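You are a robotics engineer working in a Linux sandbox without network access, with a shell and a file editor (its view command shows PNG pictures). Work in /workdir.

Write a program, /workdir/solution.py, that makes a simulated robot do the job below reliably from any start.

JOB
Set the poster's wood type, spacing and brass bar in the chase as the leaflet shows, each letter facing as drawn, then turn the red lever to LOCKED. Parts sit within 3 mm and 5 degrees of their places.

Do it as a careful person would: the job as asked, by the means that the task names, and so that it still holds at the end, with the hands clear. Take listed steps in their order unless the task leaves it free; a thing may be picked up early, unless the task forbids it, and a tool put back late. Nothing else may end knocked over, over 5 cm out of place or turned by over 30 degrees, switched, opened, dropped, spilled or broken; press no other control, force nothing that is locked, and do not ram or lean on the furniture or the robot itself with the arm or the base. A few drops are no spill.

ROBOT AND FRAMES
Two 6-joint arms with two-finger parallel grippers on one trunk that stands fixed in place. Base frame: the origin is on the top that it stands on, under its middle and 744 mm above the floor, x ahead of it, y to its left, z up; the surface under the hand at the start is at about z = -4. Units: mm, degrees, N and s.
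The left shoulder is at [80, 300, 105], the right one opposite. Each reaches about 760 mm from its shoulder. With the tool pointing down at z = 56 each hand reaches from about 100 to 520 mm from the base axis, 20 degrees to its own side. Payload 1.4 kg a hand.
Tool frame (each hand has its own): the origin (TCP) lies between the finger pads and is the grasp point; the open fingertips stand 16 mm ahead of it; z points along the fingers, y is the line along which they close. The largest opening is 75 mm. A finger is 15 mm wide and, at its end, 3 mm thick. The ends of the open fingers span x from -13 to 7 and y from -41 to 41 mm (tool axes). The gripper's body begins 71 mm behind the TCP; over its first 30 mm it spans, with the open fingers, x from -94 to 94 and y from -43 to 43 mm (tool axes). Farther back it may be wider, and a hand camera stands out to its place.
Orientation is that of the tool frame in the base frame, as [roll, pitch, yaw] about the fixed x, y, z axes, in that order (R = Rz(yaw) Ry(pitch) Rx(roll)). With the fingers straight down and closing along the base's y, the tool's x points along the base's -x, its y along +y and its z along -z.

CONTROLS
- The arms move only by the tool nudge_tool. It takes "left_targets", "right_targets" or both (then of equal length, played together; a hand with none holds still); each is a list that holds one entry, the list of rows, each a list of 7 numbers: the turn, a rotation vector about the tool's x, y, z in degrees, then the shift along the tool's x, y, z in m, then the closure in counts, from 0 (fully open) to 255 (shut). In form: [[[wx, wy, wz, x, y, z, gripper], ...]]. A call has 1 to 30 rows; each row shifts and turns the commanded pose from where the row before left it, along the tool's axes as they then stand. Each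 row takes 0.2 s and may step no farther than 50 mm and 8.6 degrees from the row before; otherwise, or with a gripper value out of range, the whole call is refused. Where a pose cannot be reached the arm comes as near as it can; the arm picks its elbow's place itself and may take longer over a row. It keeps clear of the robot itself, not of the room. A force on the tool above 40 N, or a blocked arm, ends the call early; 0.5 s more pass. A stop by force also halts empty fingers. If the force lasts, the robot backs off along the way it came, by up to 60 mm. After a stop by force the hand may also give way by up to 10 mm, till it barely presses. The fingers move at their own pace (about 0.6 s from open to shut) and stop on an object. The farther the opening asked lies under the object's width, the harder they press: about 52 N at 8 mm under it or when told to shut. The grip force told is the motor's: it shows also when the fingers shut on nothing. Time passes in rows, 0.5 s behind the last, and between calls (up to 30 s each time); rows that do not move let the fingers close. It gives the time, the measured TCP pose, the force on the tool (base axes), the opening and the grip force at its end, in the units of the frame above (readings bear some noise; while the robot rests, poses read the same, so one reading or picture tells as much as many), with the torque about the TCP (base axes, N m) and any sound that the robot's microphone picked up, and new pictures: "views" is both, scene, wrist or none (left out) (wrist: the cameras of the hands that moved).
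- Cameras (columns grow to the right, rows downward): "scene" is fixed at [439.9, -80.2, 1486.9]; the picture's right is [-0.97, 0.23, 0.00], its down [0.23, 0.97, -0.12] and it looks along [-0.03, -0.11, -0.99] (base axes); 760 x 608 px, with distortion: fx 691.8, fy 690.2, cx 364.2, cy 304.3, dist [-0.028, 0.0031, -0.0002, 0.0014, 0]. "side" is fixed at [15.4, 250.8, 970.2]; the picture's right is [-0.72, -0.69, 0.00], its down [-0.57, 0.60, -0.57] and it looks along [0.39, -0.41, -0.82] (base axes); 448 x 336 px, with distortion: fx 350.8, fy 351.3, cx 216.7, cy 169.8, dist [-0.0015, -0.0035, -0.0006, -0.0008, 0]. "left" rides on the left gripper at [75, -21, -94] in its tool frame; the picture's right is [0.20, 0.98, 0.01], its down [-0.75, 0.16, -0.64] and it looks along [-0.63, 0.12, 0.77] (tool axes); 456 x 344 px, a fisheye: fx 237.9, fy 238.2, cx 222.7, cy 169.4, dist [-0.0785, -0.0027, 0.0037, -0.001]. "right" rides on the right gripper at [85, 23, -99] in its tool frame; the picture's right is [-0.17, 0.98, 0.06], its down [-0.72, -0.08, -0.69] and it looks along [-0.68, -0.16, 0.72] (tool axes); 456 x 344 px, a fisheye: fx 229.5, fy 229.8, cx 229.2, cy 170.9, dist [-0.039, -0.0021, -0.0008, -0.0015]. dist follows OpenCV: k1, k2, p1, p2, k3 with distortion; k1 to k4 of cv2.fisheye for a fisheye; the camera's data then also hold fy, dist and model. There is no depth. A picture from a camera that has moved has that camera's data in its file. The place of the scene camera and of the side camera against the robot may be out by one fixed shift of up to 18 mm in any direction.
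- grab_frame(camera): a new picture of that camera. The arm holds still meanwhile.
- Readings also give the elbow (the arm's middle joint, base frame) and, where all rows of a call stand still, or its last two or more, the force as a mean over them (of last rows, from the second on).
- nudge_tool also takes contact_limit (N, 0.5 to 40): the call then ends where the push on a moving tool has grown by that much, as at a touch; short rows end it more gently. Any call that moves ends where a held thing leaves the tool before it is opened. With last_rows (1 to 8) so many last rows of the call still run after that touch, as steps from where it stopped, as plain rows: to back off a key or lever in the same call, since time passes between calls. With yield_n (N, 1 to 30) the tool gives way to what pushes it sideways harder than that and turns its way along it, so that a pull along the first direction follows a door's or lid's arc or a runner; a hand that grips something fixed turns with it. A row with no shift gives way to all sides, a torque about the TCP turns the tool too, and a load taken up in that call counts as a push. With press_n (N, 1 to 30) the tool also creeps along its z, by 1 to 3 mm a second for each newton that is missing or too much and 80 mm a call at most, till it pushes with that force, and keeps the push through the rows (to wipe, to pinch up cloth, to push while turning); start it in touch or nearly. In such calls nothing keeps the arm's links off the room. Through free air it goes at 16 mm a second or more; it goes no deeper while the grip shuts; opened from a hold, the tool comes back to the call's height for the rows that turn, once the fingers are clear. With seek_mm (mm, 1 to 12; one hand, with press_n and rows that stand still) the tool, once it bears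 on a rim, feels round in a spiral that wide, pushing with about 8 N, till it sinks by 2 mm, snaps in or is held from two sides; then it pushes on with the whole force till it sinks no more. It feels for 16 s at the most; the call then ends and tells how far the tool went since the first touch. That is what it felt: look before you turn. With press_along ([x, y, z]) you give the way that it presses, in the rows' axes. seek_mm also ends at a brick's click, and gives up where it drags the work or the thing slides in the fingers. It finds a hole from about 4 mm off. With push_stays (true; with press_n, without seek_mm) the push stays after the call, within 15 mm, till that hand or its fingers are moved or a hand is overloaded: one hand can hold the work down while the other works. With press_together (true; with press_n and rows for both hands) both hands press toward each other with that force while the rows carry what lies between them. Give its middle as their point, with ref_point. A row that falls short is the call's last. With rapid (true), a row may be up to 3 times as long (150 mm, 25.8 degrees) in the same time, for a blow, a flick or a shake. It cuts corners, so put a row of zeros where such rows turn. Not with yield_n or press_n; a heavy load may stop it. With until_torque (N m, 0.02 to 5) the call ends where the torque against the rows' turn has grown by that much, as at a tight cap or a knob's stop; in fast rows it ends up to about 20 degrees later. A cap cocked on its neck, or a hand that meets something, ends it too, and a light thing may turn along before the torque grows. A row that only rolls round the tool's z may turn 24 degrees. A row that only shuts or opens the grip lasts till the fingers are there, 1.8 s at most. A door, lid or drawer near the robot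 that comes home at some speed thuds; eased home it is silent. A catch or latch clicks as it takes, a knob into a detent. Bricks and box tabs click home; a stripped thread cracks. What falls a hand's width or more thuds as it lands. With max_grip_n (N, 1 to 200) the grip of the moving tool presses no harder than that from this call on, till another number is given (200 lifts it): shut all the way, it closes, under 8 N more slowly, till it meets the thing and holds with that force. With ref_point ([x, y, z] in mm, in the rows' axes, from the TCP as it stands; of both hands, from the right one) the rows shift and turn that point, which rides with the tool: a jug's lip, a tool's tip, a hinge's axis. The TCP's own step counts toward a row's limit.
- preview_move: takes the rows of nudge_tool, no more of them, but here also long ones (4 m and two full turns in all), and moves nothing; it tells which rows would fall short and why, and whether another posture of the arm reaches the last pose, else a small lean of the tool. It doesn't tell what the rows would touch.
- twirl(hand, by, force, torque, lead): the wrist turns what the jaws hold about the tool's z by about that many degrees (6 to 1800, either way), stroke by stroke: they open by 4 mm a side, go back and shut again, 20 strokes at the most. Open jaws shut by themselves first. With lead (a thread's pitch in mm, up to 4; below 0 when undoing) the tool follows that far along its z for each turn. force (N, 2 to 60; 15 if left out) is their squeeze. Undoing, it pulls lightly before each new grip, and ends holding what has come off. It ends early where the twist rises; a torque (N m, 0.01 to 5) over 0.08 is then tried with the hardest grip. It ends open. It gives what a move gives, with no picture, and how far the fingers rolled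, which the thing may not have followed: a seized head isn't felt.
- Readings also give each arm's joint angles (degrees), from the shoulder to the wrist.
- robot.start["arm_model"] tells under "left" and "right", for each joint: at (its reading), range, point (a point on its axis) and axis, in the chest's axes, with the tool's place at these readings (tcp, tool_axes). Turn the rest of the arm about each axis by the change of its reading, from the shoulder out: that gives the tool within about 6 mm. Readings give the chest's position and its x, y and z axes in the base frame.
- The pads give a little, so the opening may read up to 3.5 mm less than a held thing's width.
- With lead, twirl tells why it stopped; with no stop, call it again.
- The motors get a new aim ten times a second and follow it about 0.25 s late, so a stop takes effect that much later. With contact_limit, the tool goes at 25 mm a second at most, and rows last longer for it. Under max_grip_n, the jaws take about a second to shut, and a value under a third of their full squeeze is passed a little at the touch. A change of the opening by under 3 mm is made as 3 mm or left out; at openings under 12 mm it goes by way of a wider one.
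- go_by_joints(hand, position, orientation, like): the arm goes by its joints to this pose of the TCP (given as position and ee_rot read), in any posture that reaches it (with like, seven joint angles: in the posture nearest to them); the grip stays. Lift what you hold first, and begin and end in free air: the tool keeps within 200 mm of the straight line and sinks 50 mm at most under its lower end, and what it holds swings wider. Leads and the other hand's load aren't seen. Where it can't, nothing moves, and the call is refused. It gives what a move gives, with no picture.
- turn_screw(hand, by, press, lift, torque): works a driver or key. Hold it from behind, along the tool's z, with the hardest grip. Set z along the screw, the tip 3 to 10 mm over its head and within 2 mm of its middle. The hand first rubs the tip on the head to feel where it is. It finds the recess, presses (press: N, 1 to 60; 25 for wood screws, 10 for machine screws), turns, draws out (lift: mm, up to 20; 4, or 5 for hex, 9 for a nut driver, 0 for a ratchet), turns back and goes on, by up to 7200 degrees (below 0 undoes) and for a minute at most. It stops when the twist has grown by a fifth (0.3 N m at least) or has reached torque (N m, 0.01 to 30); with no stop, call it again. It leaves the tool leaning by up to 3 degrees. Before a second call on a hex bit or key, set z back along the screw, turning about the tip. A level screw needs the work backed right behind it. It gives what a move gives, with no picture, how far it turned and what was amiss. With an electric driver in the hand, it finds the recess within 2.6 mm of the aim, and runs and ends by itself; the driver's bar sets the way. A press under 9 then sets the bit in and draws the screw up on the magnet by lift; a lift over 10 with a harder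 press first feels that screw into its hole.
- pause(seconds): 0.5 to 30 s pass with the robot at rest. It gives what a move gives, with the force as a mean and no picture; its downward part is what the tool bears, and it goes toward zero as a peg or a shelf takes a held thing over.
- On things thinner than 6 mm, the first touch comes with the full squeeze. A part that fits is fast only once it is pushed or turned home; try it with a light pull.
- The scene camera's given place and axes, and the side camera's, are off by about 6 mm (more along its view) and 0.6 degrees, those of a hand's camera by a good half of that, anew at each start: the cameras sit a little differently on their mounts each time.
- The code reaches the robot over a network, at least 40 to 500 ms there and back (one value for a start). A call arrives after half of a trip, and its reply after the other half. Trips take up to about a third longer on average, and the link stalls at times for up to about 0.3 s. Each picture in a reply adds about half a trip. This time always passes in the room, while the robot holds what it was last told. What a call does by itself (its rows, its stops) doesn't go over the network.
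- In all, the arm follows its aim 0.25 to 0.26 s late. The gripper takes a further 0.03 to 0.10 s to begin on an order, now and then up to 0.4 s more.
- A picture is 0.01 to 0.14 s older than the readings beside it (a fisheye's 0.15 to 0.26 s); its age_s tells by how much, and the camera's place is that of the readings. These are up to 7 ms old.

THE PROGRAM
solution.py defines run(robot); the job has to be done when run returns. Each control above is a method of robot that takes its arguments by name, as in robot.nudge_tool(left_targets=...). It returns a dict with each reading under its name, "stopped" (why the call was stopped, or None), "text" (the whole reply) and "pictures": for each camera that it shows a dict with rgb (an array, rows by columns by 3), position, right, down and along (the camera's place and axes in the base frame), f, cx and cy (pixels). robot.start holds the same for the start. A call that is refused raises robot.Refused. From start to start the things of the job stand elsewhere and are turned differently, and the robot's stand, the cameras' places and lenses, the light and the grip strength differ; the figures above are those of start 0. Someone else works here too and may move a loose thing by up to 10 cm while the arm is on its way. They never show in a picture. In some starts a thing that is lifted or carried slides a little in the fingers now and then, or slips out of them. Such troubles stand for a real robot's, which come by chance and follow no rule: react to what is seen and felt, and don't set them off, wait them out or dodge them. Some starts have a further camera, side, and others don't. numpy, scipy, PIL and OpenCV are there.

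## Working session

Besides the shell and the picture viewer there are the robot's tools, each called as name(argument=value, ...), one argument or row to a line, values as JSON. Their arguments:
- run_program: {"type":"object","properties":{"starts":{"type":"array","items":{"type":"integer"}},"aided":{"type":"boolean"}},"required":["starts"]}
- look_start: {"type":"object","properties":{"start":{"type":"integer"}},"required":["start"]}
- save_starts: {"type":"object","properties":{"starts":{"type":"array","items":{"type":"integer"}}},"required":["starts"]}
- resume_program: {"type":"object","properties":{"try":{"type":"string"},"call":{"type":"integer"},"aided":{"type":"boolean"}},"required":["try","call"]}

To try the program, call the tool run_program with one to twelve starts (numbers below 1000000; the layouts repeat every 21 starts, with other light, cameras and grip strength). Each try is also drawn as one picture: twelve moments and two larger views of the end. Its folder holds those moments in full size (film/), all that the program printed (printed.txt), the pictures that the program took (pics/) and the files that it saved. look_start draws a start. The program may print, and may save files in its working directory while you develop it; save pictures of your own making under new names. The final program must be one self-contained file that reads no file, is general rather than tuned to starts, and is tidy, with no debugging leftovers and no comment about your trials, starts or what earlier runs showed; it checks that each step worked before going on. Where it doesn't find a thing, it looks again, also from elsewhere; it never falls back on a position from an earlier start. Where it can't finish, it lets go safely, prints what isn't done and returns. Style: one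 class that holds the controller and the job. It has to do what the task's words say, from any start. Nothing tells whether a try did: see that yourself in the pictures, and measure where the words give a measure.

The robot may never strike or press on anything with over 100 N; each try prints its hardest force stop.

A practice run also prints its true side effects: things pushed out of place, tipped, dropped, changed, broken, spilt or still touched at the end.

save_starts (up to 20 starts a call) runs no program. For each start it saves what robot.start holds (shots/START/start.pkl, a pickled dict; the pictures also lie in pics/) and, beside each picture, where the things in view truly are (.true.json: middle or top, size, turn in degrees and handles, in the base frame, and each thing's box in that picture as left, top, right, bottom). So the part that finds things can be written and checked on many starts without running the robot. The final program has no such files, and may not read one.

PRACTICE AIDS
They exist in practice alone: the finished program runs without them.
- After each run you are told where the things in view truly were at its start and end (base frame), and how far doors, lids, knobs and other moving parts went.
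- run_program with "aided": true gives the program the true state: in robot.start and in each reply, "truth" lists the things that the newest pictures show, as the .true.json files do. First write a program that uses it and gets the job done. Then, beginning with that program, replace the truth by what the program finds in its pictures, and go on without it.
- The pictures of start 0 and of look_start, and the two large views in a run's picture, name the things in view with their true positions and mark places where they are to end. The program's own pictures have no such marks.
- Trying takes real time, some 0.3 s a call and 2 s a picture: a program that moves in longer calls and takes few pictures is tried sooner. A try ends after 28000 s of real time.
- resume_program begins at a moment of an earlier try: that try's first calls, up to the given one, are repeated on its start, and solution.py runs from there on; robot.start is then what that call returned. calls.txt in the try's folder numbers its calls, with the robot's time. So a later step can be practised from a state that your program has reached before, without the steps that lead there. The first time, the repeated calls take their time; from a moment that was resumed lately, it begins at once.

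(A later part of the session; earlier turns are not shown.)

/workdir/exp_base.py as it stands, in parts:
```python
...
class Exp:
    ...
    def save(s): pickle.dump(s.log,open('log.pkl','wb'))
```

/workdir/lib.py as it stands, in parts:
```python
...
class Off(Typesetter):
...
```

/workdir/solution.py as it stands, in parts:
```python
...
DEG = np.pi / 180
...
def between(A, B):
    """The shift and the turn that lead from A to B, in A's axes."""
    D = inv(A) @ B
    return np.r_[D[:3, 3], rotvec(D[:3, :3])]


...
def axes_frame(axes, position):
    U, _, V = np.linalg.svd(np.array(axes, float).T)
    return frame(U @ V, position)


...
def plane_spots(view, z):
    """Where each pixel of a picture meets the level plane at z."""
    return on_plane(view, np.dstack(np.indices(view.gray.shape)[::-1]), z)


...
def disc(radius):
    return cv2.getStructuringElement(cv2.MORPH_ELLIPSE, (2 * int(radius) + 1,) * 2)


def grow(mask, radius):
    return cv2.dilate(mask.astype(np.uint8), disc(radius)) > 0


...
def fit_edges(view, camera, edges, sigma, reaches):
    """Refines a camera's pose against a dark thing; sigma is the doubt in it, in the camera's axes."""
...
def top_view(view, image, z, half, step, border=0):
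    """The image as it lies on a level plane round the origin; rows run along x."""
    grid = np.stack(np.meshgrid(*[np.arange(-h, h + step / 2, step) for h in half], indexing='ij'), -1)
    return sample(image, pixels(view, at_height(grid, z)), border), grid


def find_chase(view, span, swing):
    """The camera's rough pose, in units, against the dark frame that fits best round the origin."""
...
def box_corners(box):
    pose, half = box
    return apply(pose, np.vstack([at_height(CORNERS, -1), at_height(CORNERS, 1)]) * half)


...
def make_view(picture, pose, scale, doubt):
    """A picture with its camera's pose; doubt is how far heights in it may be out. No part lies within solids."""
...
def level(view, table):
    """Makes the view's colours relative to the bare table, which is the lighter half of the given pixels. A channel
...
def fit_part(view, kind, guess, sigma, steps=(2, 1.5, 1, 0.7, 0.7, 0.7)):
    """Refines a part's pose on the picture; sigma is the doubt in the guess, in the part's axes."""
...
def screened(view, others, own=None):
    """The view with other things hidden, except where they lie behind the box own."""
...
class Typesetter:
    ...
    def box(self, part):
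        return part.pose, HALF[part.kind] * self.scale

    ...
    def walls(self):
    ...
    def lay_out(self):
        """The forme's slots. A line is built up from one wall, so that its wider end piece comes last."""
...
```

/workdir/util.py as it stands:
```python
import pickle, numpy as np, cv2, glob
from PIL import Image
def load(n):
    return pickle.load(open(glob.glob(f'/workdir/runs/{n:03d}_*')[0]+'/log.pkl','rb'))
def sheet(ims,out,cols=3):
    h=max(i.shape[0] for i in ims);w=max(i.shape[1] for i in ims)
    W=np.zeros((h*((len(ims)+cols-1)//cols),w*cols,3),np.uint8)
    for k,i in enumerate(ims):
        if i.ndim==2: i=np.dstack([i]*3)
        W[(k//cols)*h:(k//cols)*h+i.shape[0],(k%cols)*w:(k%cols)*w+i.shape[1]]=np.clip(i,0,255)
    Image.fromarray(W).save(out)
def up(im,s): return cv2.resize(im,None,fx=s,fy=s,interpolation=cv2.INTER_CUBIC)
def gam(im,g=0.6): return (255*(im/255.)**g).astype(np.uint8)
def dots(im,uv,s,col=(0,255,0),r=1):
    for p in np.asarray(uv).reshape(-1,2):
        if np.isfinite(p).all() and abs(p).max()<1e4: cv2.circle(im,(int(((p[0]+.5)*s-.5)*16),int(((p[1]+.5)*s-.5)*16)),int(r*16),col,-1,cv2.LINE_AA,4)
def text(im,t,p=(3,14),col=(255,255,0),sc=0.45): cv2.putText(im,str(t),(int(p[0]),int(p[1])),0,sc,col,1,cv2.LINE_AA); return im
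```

View /workdir/v/a.png

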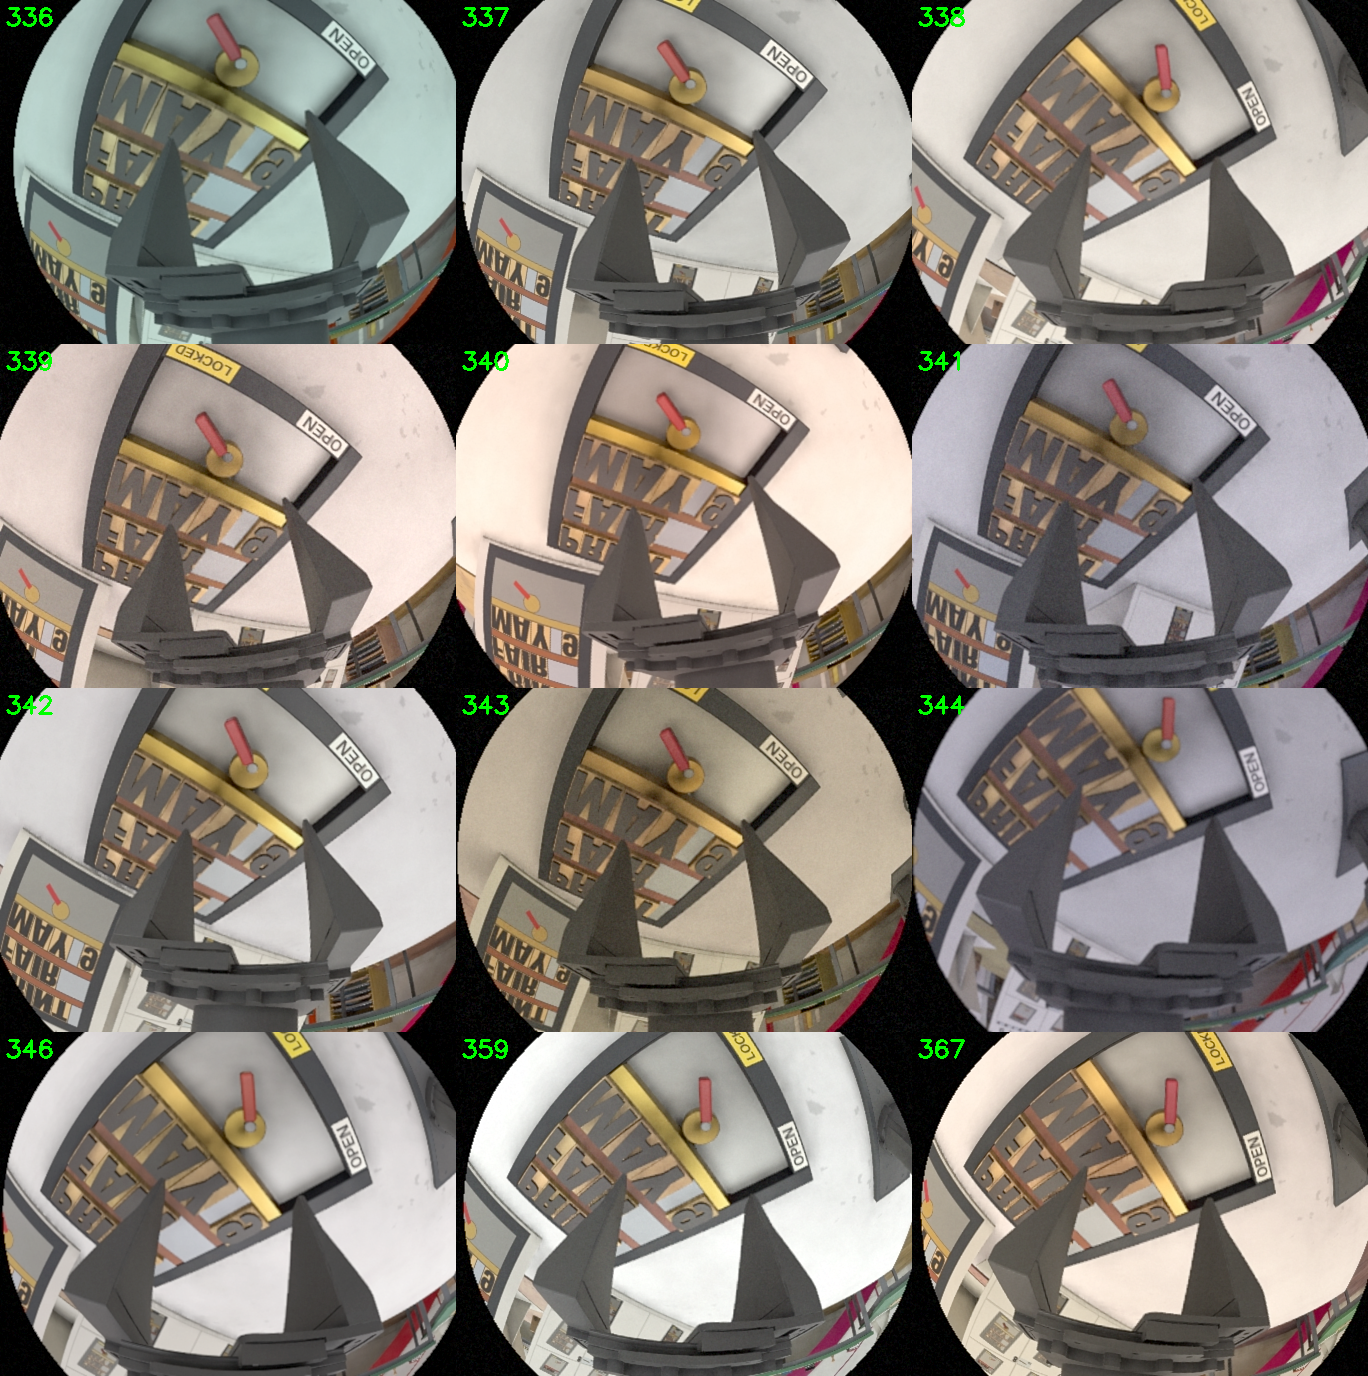

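View /workdir/v/b.png

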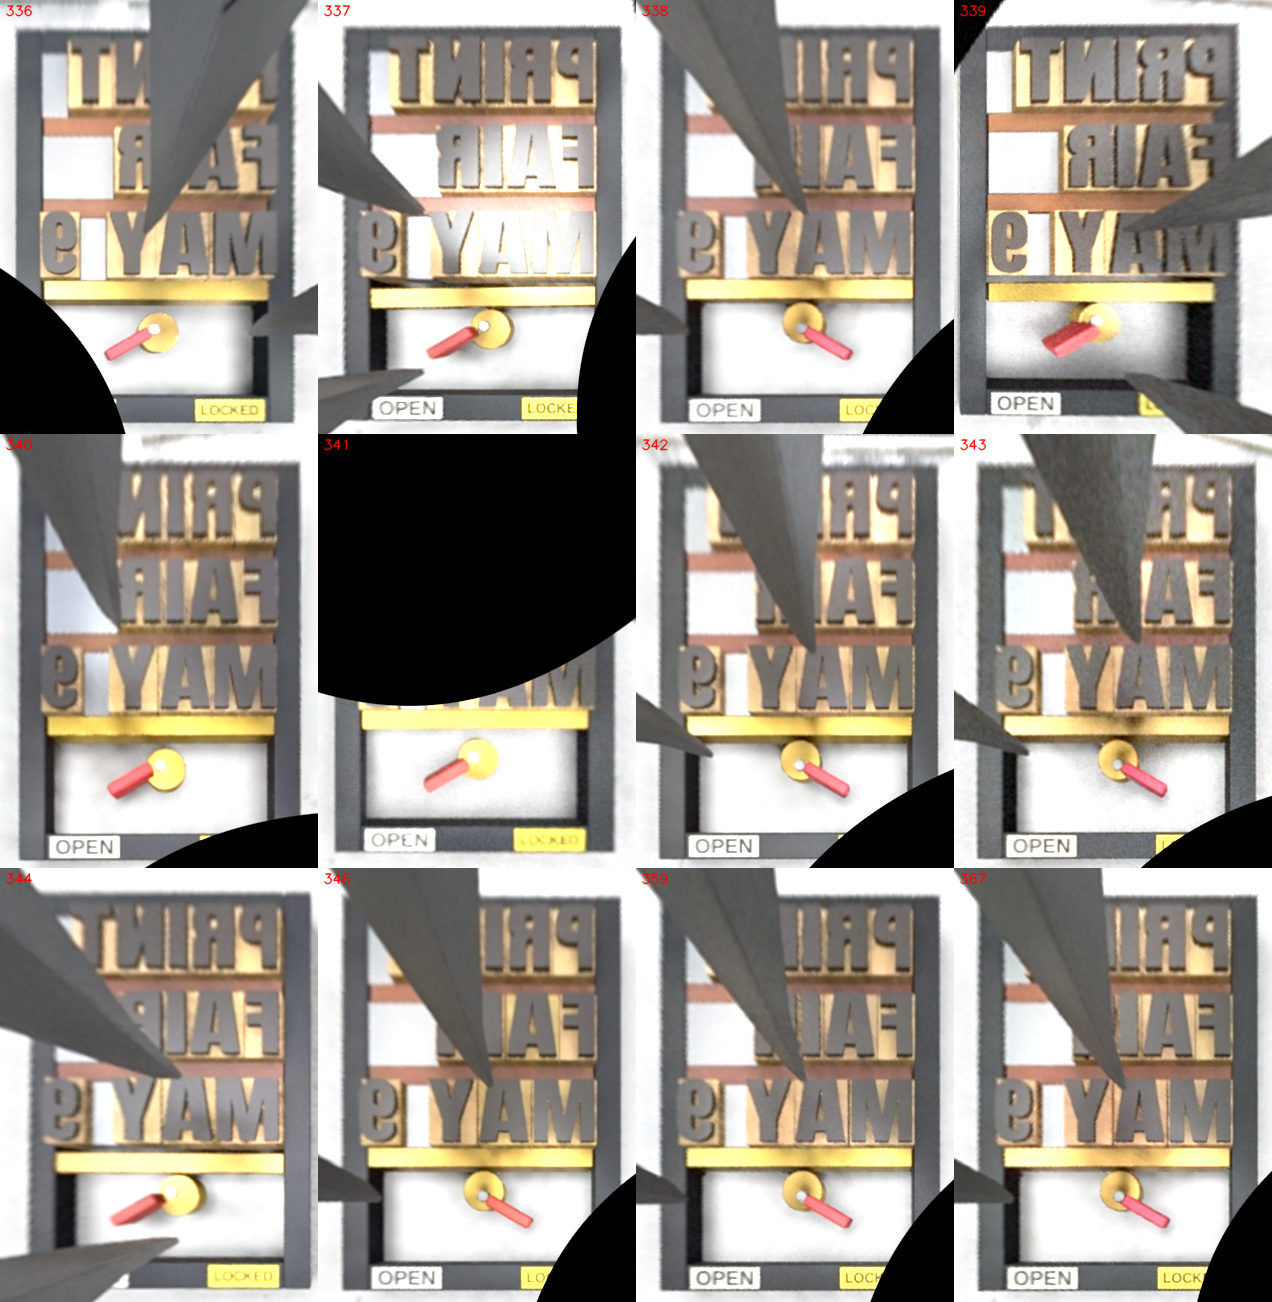

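```bash
cd /workdir && export OMP_NUM_THREADS=1 && cat > t_end2.py <<'E'
from lib import *
from PIL import Image
import json
d=Off(); d.scale=1.; d.lines=[]; d.slots=[]; d.lay_out(); crops=[]
num=lambda p:int(p.split('/')[-1].split('_')[0])
for r in sorted(glob.glob('runs/043_start*')):
    allp=sorted(glob.glob(r+'/pics/*.png'),key=num); p=[p for p in allp if 'left' in p or 'right' in p][-1]
    j=json.load(open(p[:-3]+'json')); j['rgb']=np.array(Image.open(p).convert('RGB'))
    cam=axes_frame([j[k] for k in ('right','down','along')],j['position']); cam[:2,3]=0
    v=make_view(j,cam,1.,.5); level(v,~v.hidden&(norm(plane_spots(v,0)-cam[:3,3],axis=-1)<450))
    dark=((v.gray<.5)&(np.abs(v.tones[...,1])<.08)).astype(np.uint8); hand=cv2.morphologyEx(dark,cv2.MORPH_OPEN,disc(13)); hand[:150]=0
    v.hidden|=grow(hand,4)
    v.pose=fit_edges(v,find_chase(v,200,15),chase_edges,[20]*3+[.08]*3,(20,12,8,4,3,2)).pose
    f=fit_edges(screened(v,[d.box(s) for s in d.slots]),v.pose,chase_edges,[5]*3+[.03]*3,(5,3,2,2)); v.pose=f.pose; out=[]
    for s in d.slots:
        if s.kind in ('9','bar') or (s.kind=='narrow' and s.pose[0,3]<0):
            a=fit_part(screened(v,d.walls()+[d.box(o) for o in d.slots if o is not s],d.box(s)),s.kind,s.pose,(3,3,.3,.005,.005,.1),(1,.7,.7,.7))
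            m=between(s.pose,a.pose); out.append('%s along %.1f across %.1f %.1fdeg'%(s.kind,m[0],m[1],m[5]/DEG))
    print(r[-3:],f.hits,'; '.join(out))
    print('   ',''.join(q.split('_')[-1][0] for q in allp[20:]))
    im=np.ascontiguousarray((255*np.clip(top_view(v,v.image,13.5,(130,95),.45)[0][::-1,::-1][280:470],0,1)**.8).astype(np.uint8)); text(im,r[-3:],(5,15),(255,0,0))
    c=box_corners(d.box(d.slots[-1]))[:4,:2]; cv2.polylines(im,[np.int32(np.c_[(95-c[:,1])/.45,(130-c[:,0])/.45-280].round())],True,(0,0,255)); crops.append(im)
Image.fromarray(np.vstack([np.hstack(crops[i:i+3]) for i in range(0,12,3)])).save('v/b.png')
E
python3 t_end2.py; diff solution.py runs/043_start336/solution.py && echo same; grep -n -i -E "open\(|pickle|debug|start [0-9]|trial|truth|print\(" solution.py; grep -c "^class " solution.py
```

```text
336 23 9 along -0.0 across -2.3 15.1deg; narrow along 5.5 across 0.0 1.6deg; bar along 1.3 across 4.2 -3.1deg
    lslrsrrrsrrrsrrsrrrsrrrsrrrsrrrrsrrrrsrrrsrrrrrsrrlslrsrrrsrrrrsrrrrsrrrsrrrsrrrsrrrsrrrrsrrrrr
337 130 9 along 0.2 across -0.9 0.5deg; narrow along 3.7 across -0.0 -0.7deg; bar along -0.7 across -0.5 0.1deg
    rsrrlslrsrrrsrrrrsrrsrrrsrrrsrrrrsrrrrsrrrrsrrrsrrlslrsrrrsrrrrsrrrlslrsrrrsrrrsrrrsrrrsrrrrsrrrrr
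338 127 9 along 0.0 across -0.7 1.6deg; narrow along 4.0 across 0.1 -0.5deg; bar along -1.4 across -0.4 -0.1deg
    lslllslllslllslllslllsllllsllllsllslllslllslllslllsllllsllllslllslllsllrsrlslllslllrsrrlll
339 129 9 along -0.0 across -1.0 1.2deg; narrow along 4.0 across -0.0 0.3deg; bar along -0.9 across -0.5 -0.0deg
    rsrrlslrsrrrsrrsrrrsrrrrsrrrsrrrrsrrrrsrrlslrsrrrsrrrsrrrsrrrrsrrrrsrrsrrrsrrrsrrrsrrrsrrrrsrrrrr
340 136 9 along -0.1 across -0.8 1.0deg; narrow along 3.9 across 0.0 0.0deg; bar along -1.1 across -0.6 0.0deg
    rsrrrsrrrsrrrsrrrsrrrsrrrrrsrrrsrrrlllslrsrrrsrrlslrsrrrsrrrsrrrrsrrrrsrrrsrrrsrrrrrsrrrsrrrrsrrrrr
341 127 9 along -0.5 across -0.7 0.6deg; narrow along 4.0 across 0.0 -0.6deg; bar along -2.2 across -0.9 0.1deg
    rsrrrsrrrsrrrsrrlsllrsrrsrrrrsrrrlsrsrrsrrrsrrrsrrrsrrsrrlsllrrsrrrrsrlslllslllslllslrsrrrsrrrlsllllr
342 118 9 along -0.7 across -1.3 -2.0deg; narrow along 4.4 across 0.0 -0.2deg; bar along -1.2 across -0.6 0.1deg
    rsrrrsrrrsrrrsrrrsrrrsrrrlslrsrrrrsrrrsrrrsrrrsrrlsllrrsrrrrsrrrsrrrsrrsrrlslrsrrrssrrsrrrrsrrrrr
343 132 9 along 0.3 across -1.2 1.5deg; narrow along 3.9 across -0.0 -0.1deg; bar along -0.8 across -0.6 0.1deg
    rsrrrsrrrsrrrsrrrsrrrsrrrrsrrrrsrrrsrrrsrrsrrsrrrsrrrsrrrrsrrrrsrrrsrrrsrrlslrsrrrsrrrrrrrrrsrrrrr
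344 112 9 along -0.4 across -0.4 -0.0deg; narrow along 4.0 across 0.1 -0.4deg; bar along -2.4 across -0.6 -0.2deg
    lslllslllsllllslllslllsllllsllllsllrsrrrsrrlslllslllrsrrllslllslllsllrsrlsllrsrrlrsrrlll
346 110 9 along 0.3 across -0.7 1.1deg; narrow along 3.6 across -0.1 -0.0deg; bar along -1.8 across -0.4 -0.1deg
    lslllslllllsllslllslllsllrsrlsllllsllllsllslllslllslslllslllsllllsllllslllslllslllslllsllllslllll
359 116 9 along -0.1 across -0.8 1.3deg; narrow along 4.0 across 0.0 0.0deg; bar along -1.5 across -0.5 -0.1deg
    lslllslllslllsllllslllsllllsllllsllslllslllslllslllsllllsllllslllslllsllrsrlslllslllrsrrlll
367 115 9 along 0.1 across -0.8 1.3deg; narrow along 4.0 across -0.0 -0.8deg; bar along -1.4 across -0.4 -0.1deg
    lslllslllllsllslllslllsllrsrlsllllsllllslllslllslllslllsllllsllllslllslllslllslllsllllslllll
same
2258:            print(f'Stopped: {error}. Not set: {undone or "none"}. The lever is not locked.')
1
```

View /workdir/v/b.png

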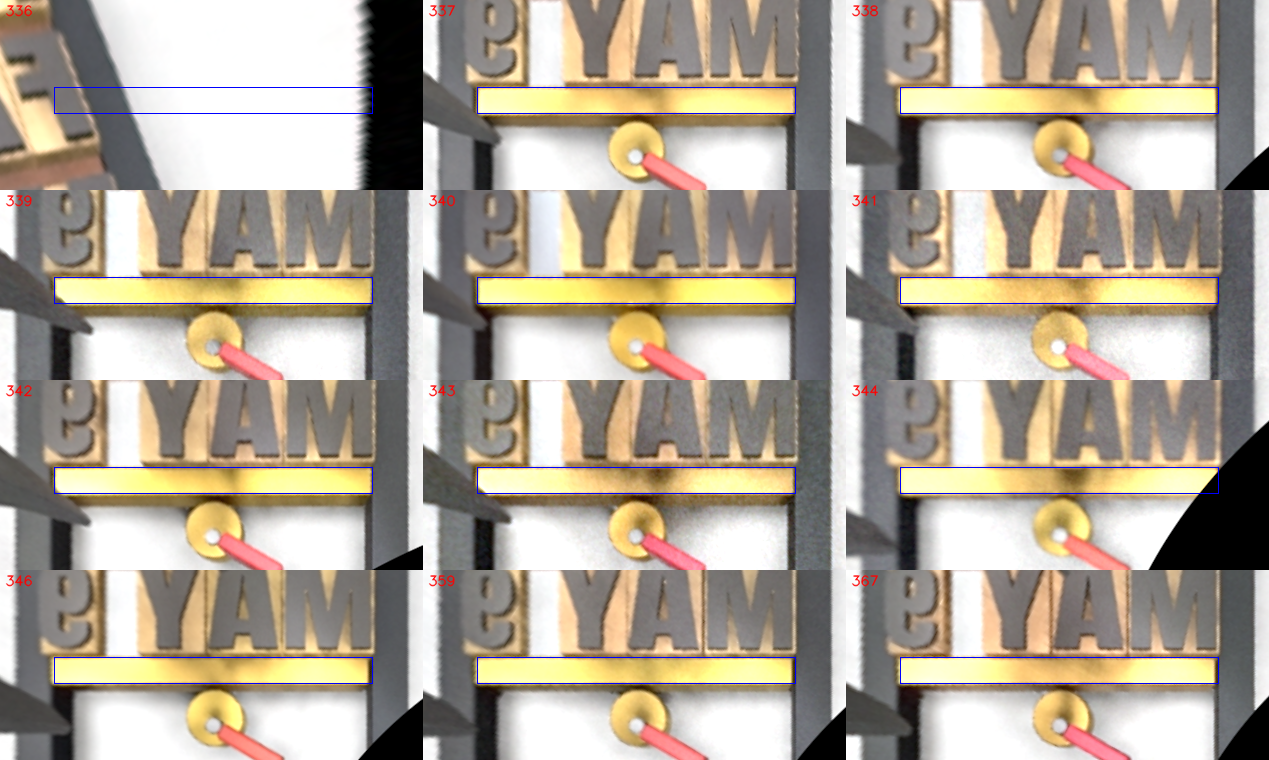

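```bash
cd /workdir && ls -d runs/043_* && for d in runs/043_*; do if [ -f $d/solution.py ]; then cmp solution.py $d/solution.py && echo same $d; fi; done; wc -l solution.py; grep -n "^class \|^def \|open(\|imwrite\|\.save(\|pickle\|truth" solution.py; for d in runs/043_*; do echo "== $d"; ls $d | tr '\n' ' '; echo; cat $d/printed.txt | tail -5; done
```

```text
runs/043_start336
runs/043_start337
runs/043_start338
runs/043_start339
runs/043_start340
runs/043_start341
runs/043_start342
runs/043_start343
runs/043_start344
runs/043_start346
runs/043_start359
runs/043_start367
same runs/043_start336
same runs/043_start337
same runs/043_start338
same runs/043_start339
same runs/043_start340
same runs/043_start341
same runs/043_start342
same runs/043_start343
same runs/043_start344
same runs/043_start346
same runs/043_start359
same runs/043_start367
2270 solution.py
113:def rot(vector):
117:def rotvec(R):
121:def frame(R=None, p=(0, 0, 0)):
129:def shift(x=0, y=0, z=0):
133:def turn(x=0, y=0, z=0):
137:def twist(x):
141:def inv(T):
145:def rescaled(T, factor):
149:def apply(T, points):
153:def between(A, B):
159:def wrap(angle, period=2 * np.pi):
163:def yaw_of(T):
167:def axes_frame(axes, position):
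172:def at_height(xy, z):
177:def dense(ring, n):
183:def box_distance(points, box):
193:def make_chain(start, hand):
203:def links(chain, q):
214:def forward(chain, q):
218:def in_range(chain, q, margin=0.005):
222:def inverse(chain, goal, seed=None):
244:def project(lens, P):
258:def distort(k, a, b):
265:def rays(lens, uv):
282:def pixels(view, points):
286:def on_plane(view, uv, z):
292:def plane_spots(view, z):
297:def sample(image, uv, border=0):
302:def blur(image, sigma):
306:def disc(radius):
310:def grow(mask, radius):
317:def find_edges(view, T, P, along, outward, reach):
339:def pose_jacobian(lens, T, P):
347:def fit_edges(view, camera, edges, sigma, reaches):
364:def chase_edges(eye):
380:def top_view(view, image, z, half, step, border=0):
386:def find_chase(view, span, swing):
403:def finger_edges(_eye):
416:def finger_points(opening):
426:def upright(tilt):
432:def clearance(points, boxes):
437:def finger_clearance(tool, opening, boxes):
441:def find_cards(view):
464:def box_corners(box):
472:def make_view(picture, pose, scale, doubt):
481:def lighter(colours, least):
487:def level(view, table):
507:def faces(kind, sides):
522:def render(kind, eye, to_pixels, shape, fine):
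534:def usual_colours(kind, pose, gleam=1):
539:def draw(view, kind, pose, softness):
566:def fit_part(view, kind, guess, sigma, steps=(2, 1.5, 1, 0.7, 0.7, 0.7)):
590:def rate(view, kind, pose):
608:def block_edges(kind, eye):
619:def fit_metal(view, kind, guess, sigma):
654:def grain(image):
661:def guesses(view, spot, reach, kinds):
697:def patterns(kind, pose, cover):
710:def has_room(view, kind, pose):
715:def identify(view, spot, reach, kinds):
723:def box_outline(view, box):
738:def masked(view, hidden):
742:def screened(view, others, own=None):
751:def plausible(fit):
755:def convincing(fit):
760:def find_parts(view, region, floor):
790:def surface(kind):
805:def unlike(view, colour, dimmest, brightest):
813:def evidence(view, kind, things, past=()):
835:def likeness(clue, kind, turns, places):
857:def resting_pose(kind, clue, spots, supports, random, prior=None):
891:def lying(kind, pose):
898:class Typesetter:
2269:def run(robot):
== runs/043_start336
calls.txt film film.png pics printed.txt solution.py 
== runs/043_start337
calls.txt film film.png pics printed.txt solution.py 
== runs/043_start338
calls.txt film film.png pics printed.txt solution.py 
== runs/043_start339
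calls.txt film film.png pics printed.txt solution.py 
== runs/043_start340
calls.txt film film.png pics printed.txt solution.py 
== runs/043_start341
calls.txt film film.png pics printed.txt solution.py 
== runs/043_start342
calls.txt film film.png pics printed.txt solution.py 
== runs/043_start343
calls.txt film film.png pics printed.txt solution.py 
== runs/043_start344
calls.txt film film.png pics printed.txt solution.py 
== runs/043_start346
calls.txt film film.png pics printed.txt solution.py 
== runs/043_start359
calls.txt film film.png pics printed.txt solution.py 
== runs/043_start367
calls.txt film film.png pics printed.txt solution.py 
```

```bash
cd /workdir && for d in runs/043_*; do echo "== $d $(wc -l < $d/calls.txt) calls; pics: $(ls $d/pics/*.png | wc -l); scene: $(ls $d/pics/*scene*.png | wc -l)"; done; d=$(ls -d runs/043_*343*); head -8 $d/calls.txt | cut -c1-260; grep -il "thud\|left the\|slip" runs/043_*/calls.txt
```

```text
== runs/043_start336 793 calls; pics: 115; scene: 25
== runs/043_start337 1188 calls; pics: 118; scene: 26
== runs/043_start338 833 calls; pics: 110; scene: 24
== runs/043_start339 842 calls; pics: 117; scene: 26
== runs/043_start340 916 calls; pics: 119; scene: 25
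== runs/043_start341 1311 calls; pics: 121; scene: 28
== runs/043_start342 933 calls; pics: 117; scene: 27
== runs/043_start343 892 calls; pics: 118; scene: 25
== runs/043_start344 963 calls; pics: 108; scene: 23
== runs/043_start346 812 calls; pics: 117; scene: 26
== runs/043_start359 872 calls; pics: 111; scene: 24
== runs/043_start367 792 calls; pics: 112; scene: 24
1 5.1 s nudge_tool
2 9.8 s nudge_tool
3 10.2 s grab_frame
4 18.7 s preview_move
5 25.6 s nudge_tool
6 30.1 s nudge_tool
7 31.4 s nudge_tool
8 32.4 s preview_move
```

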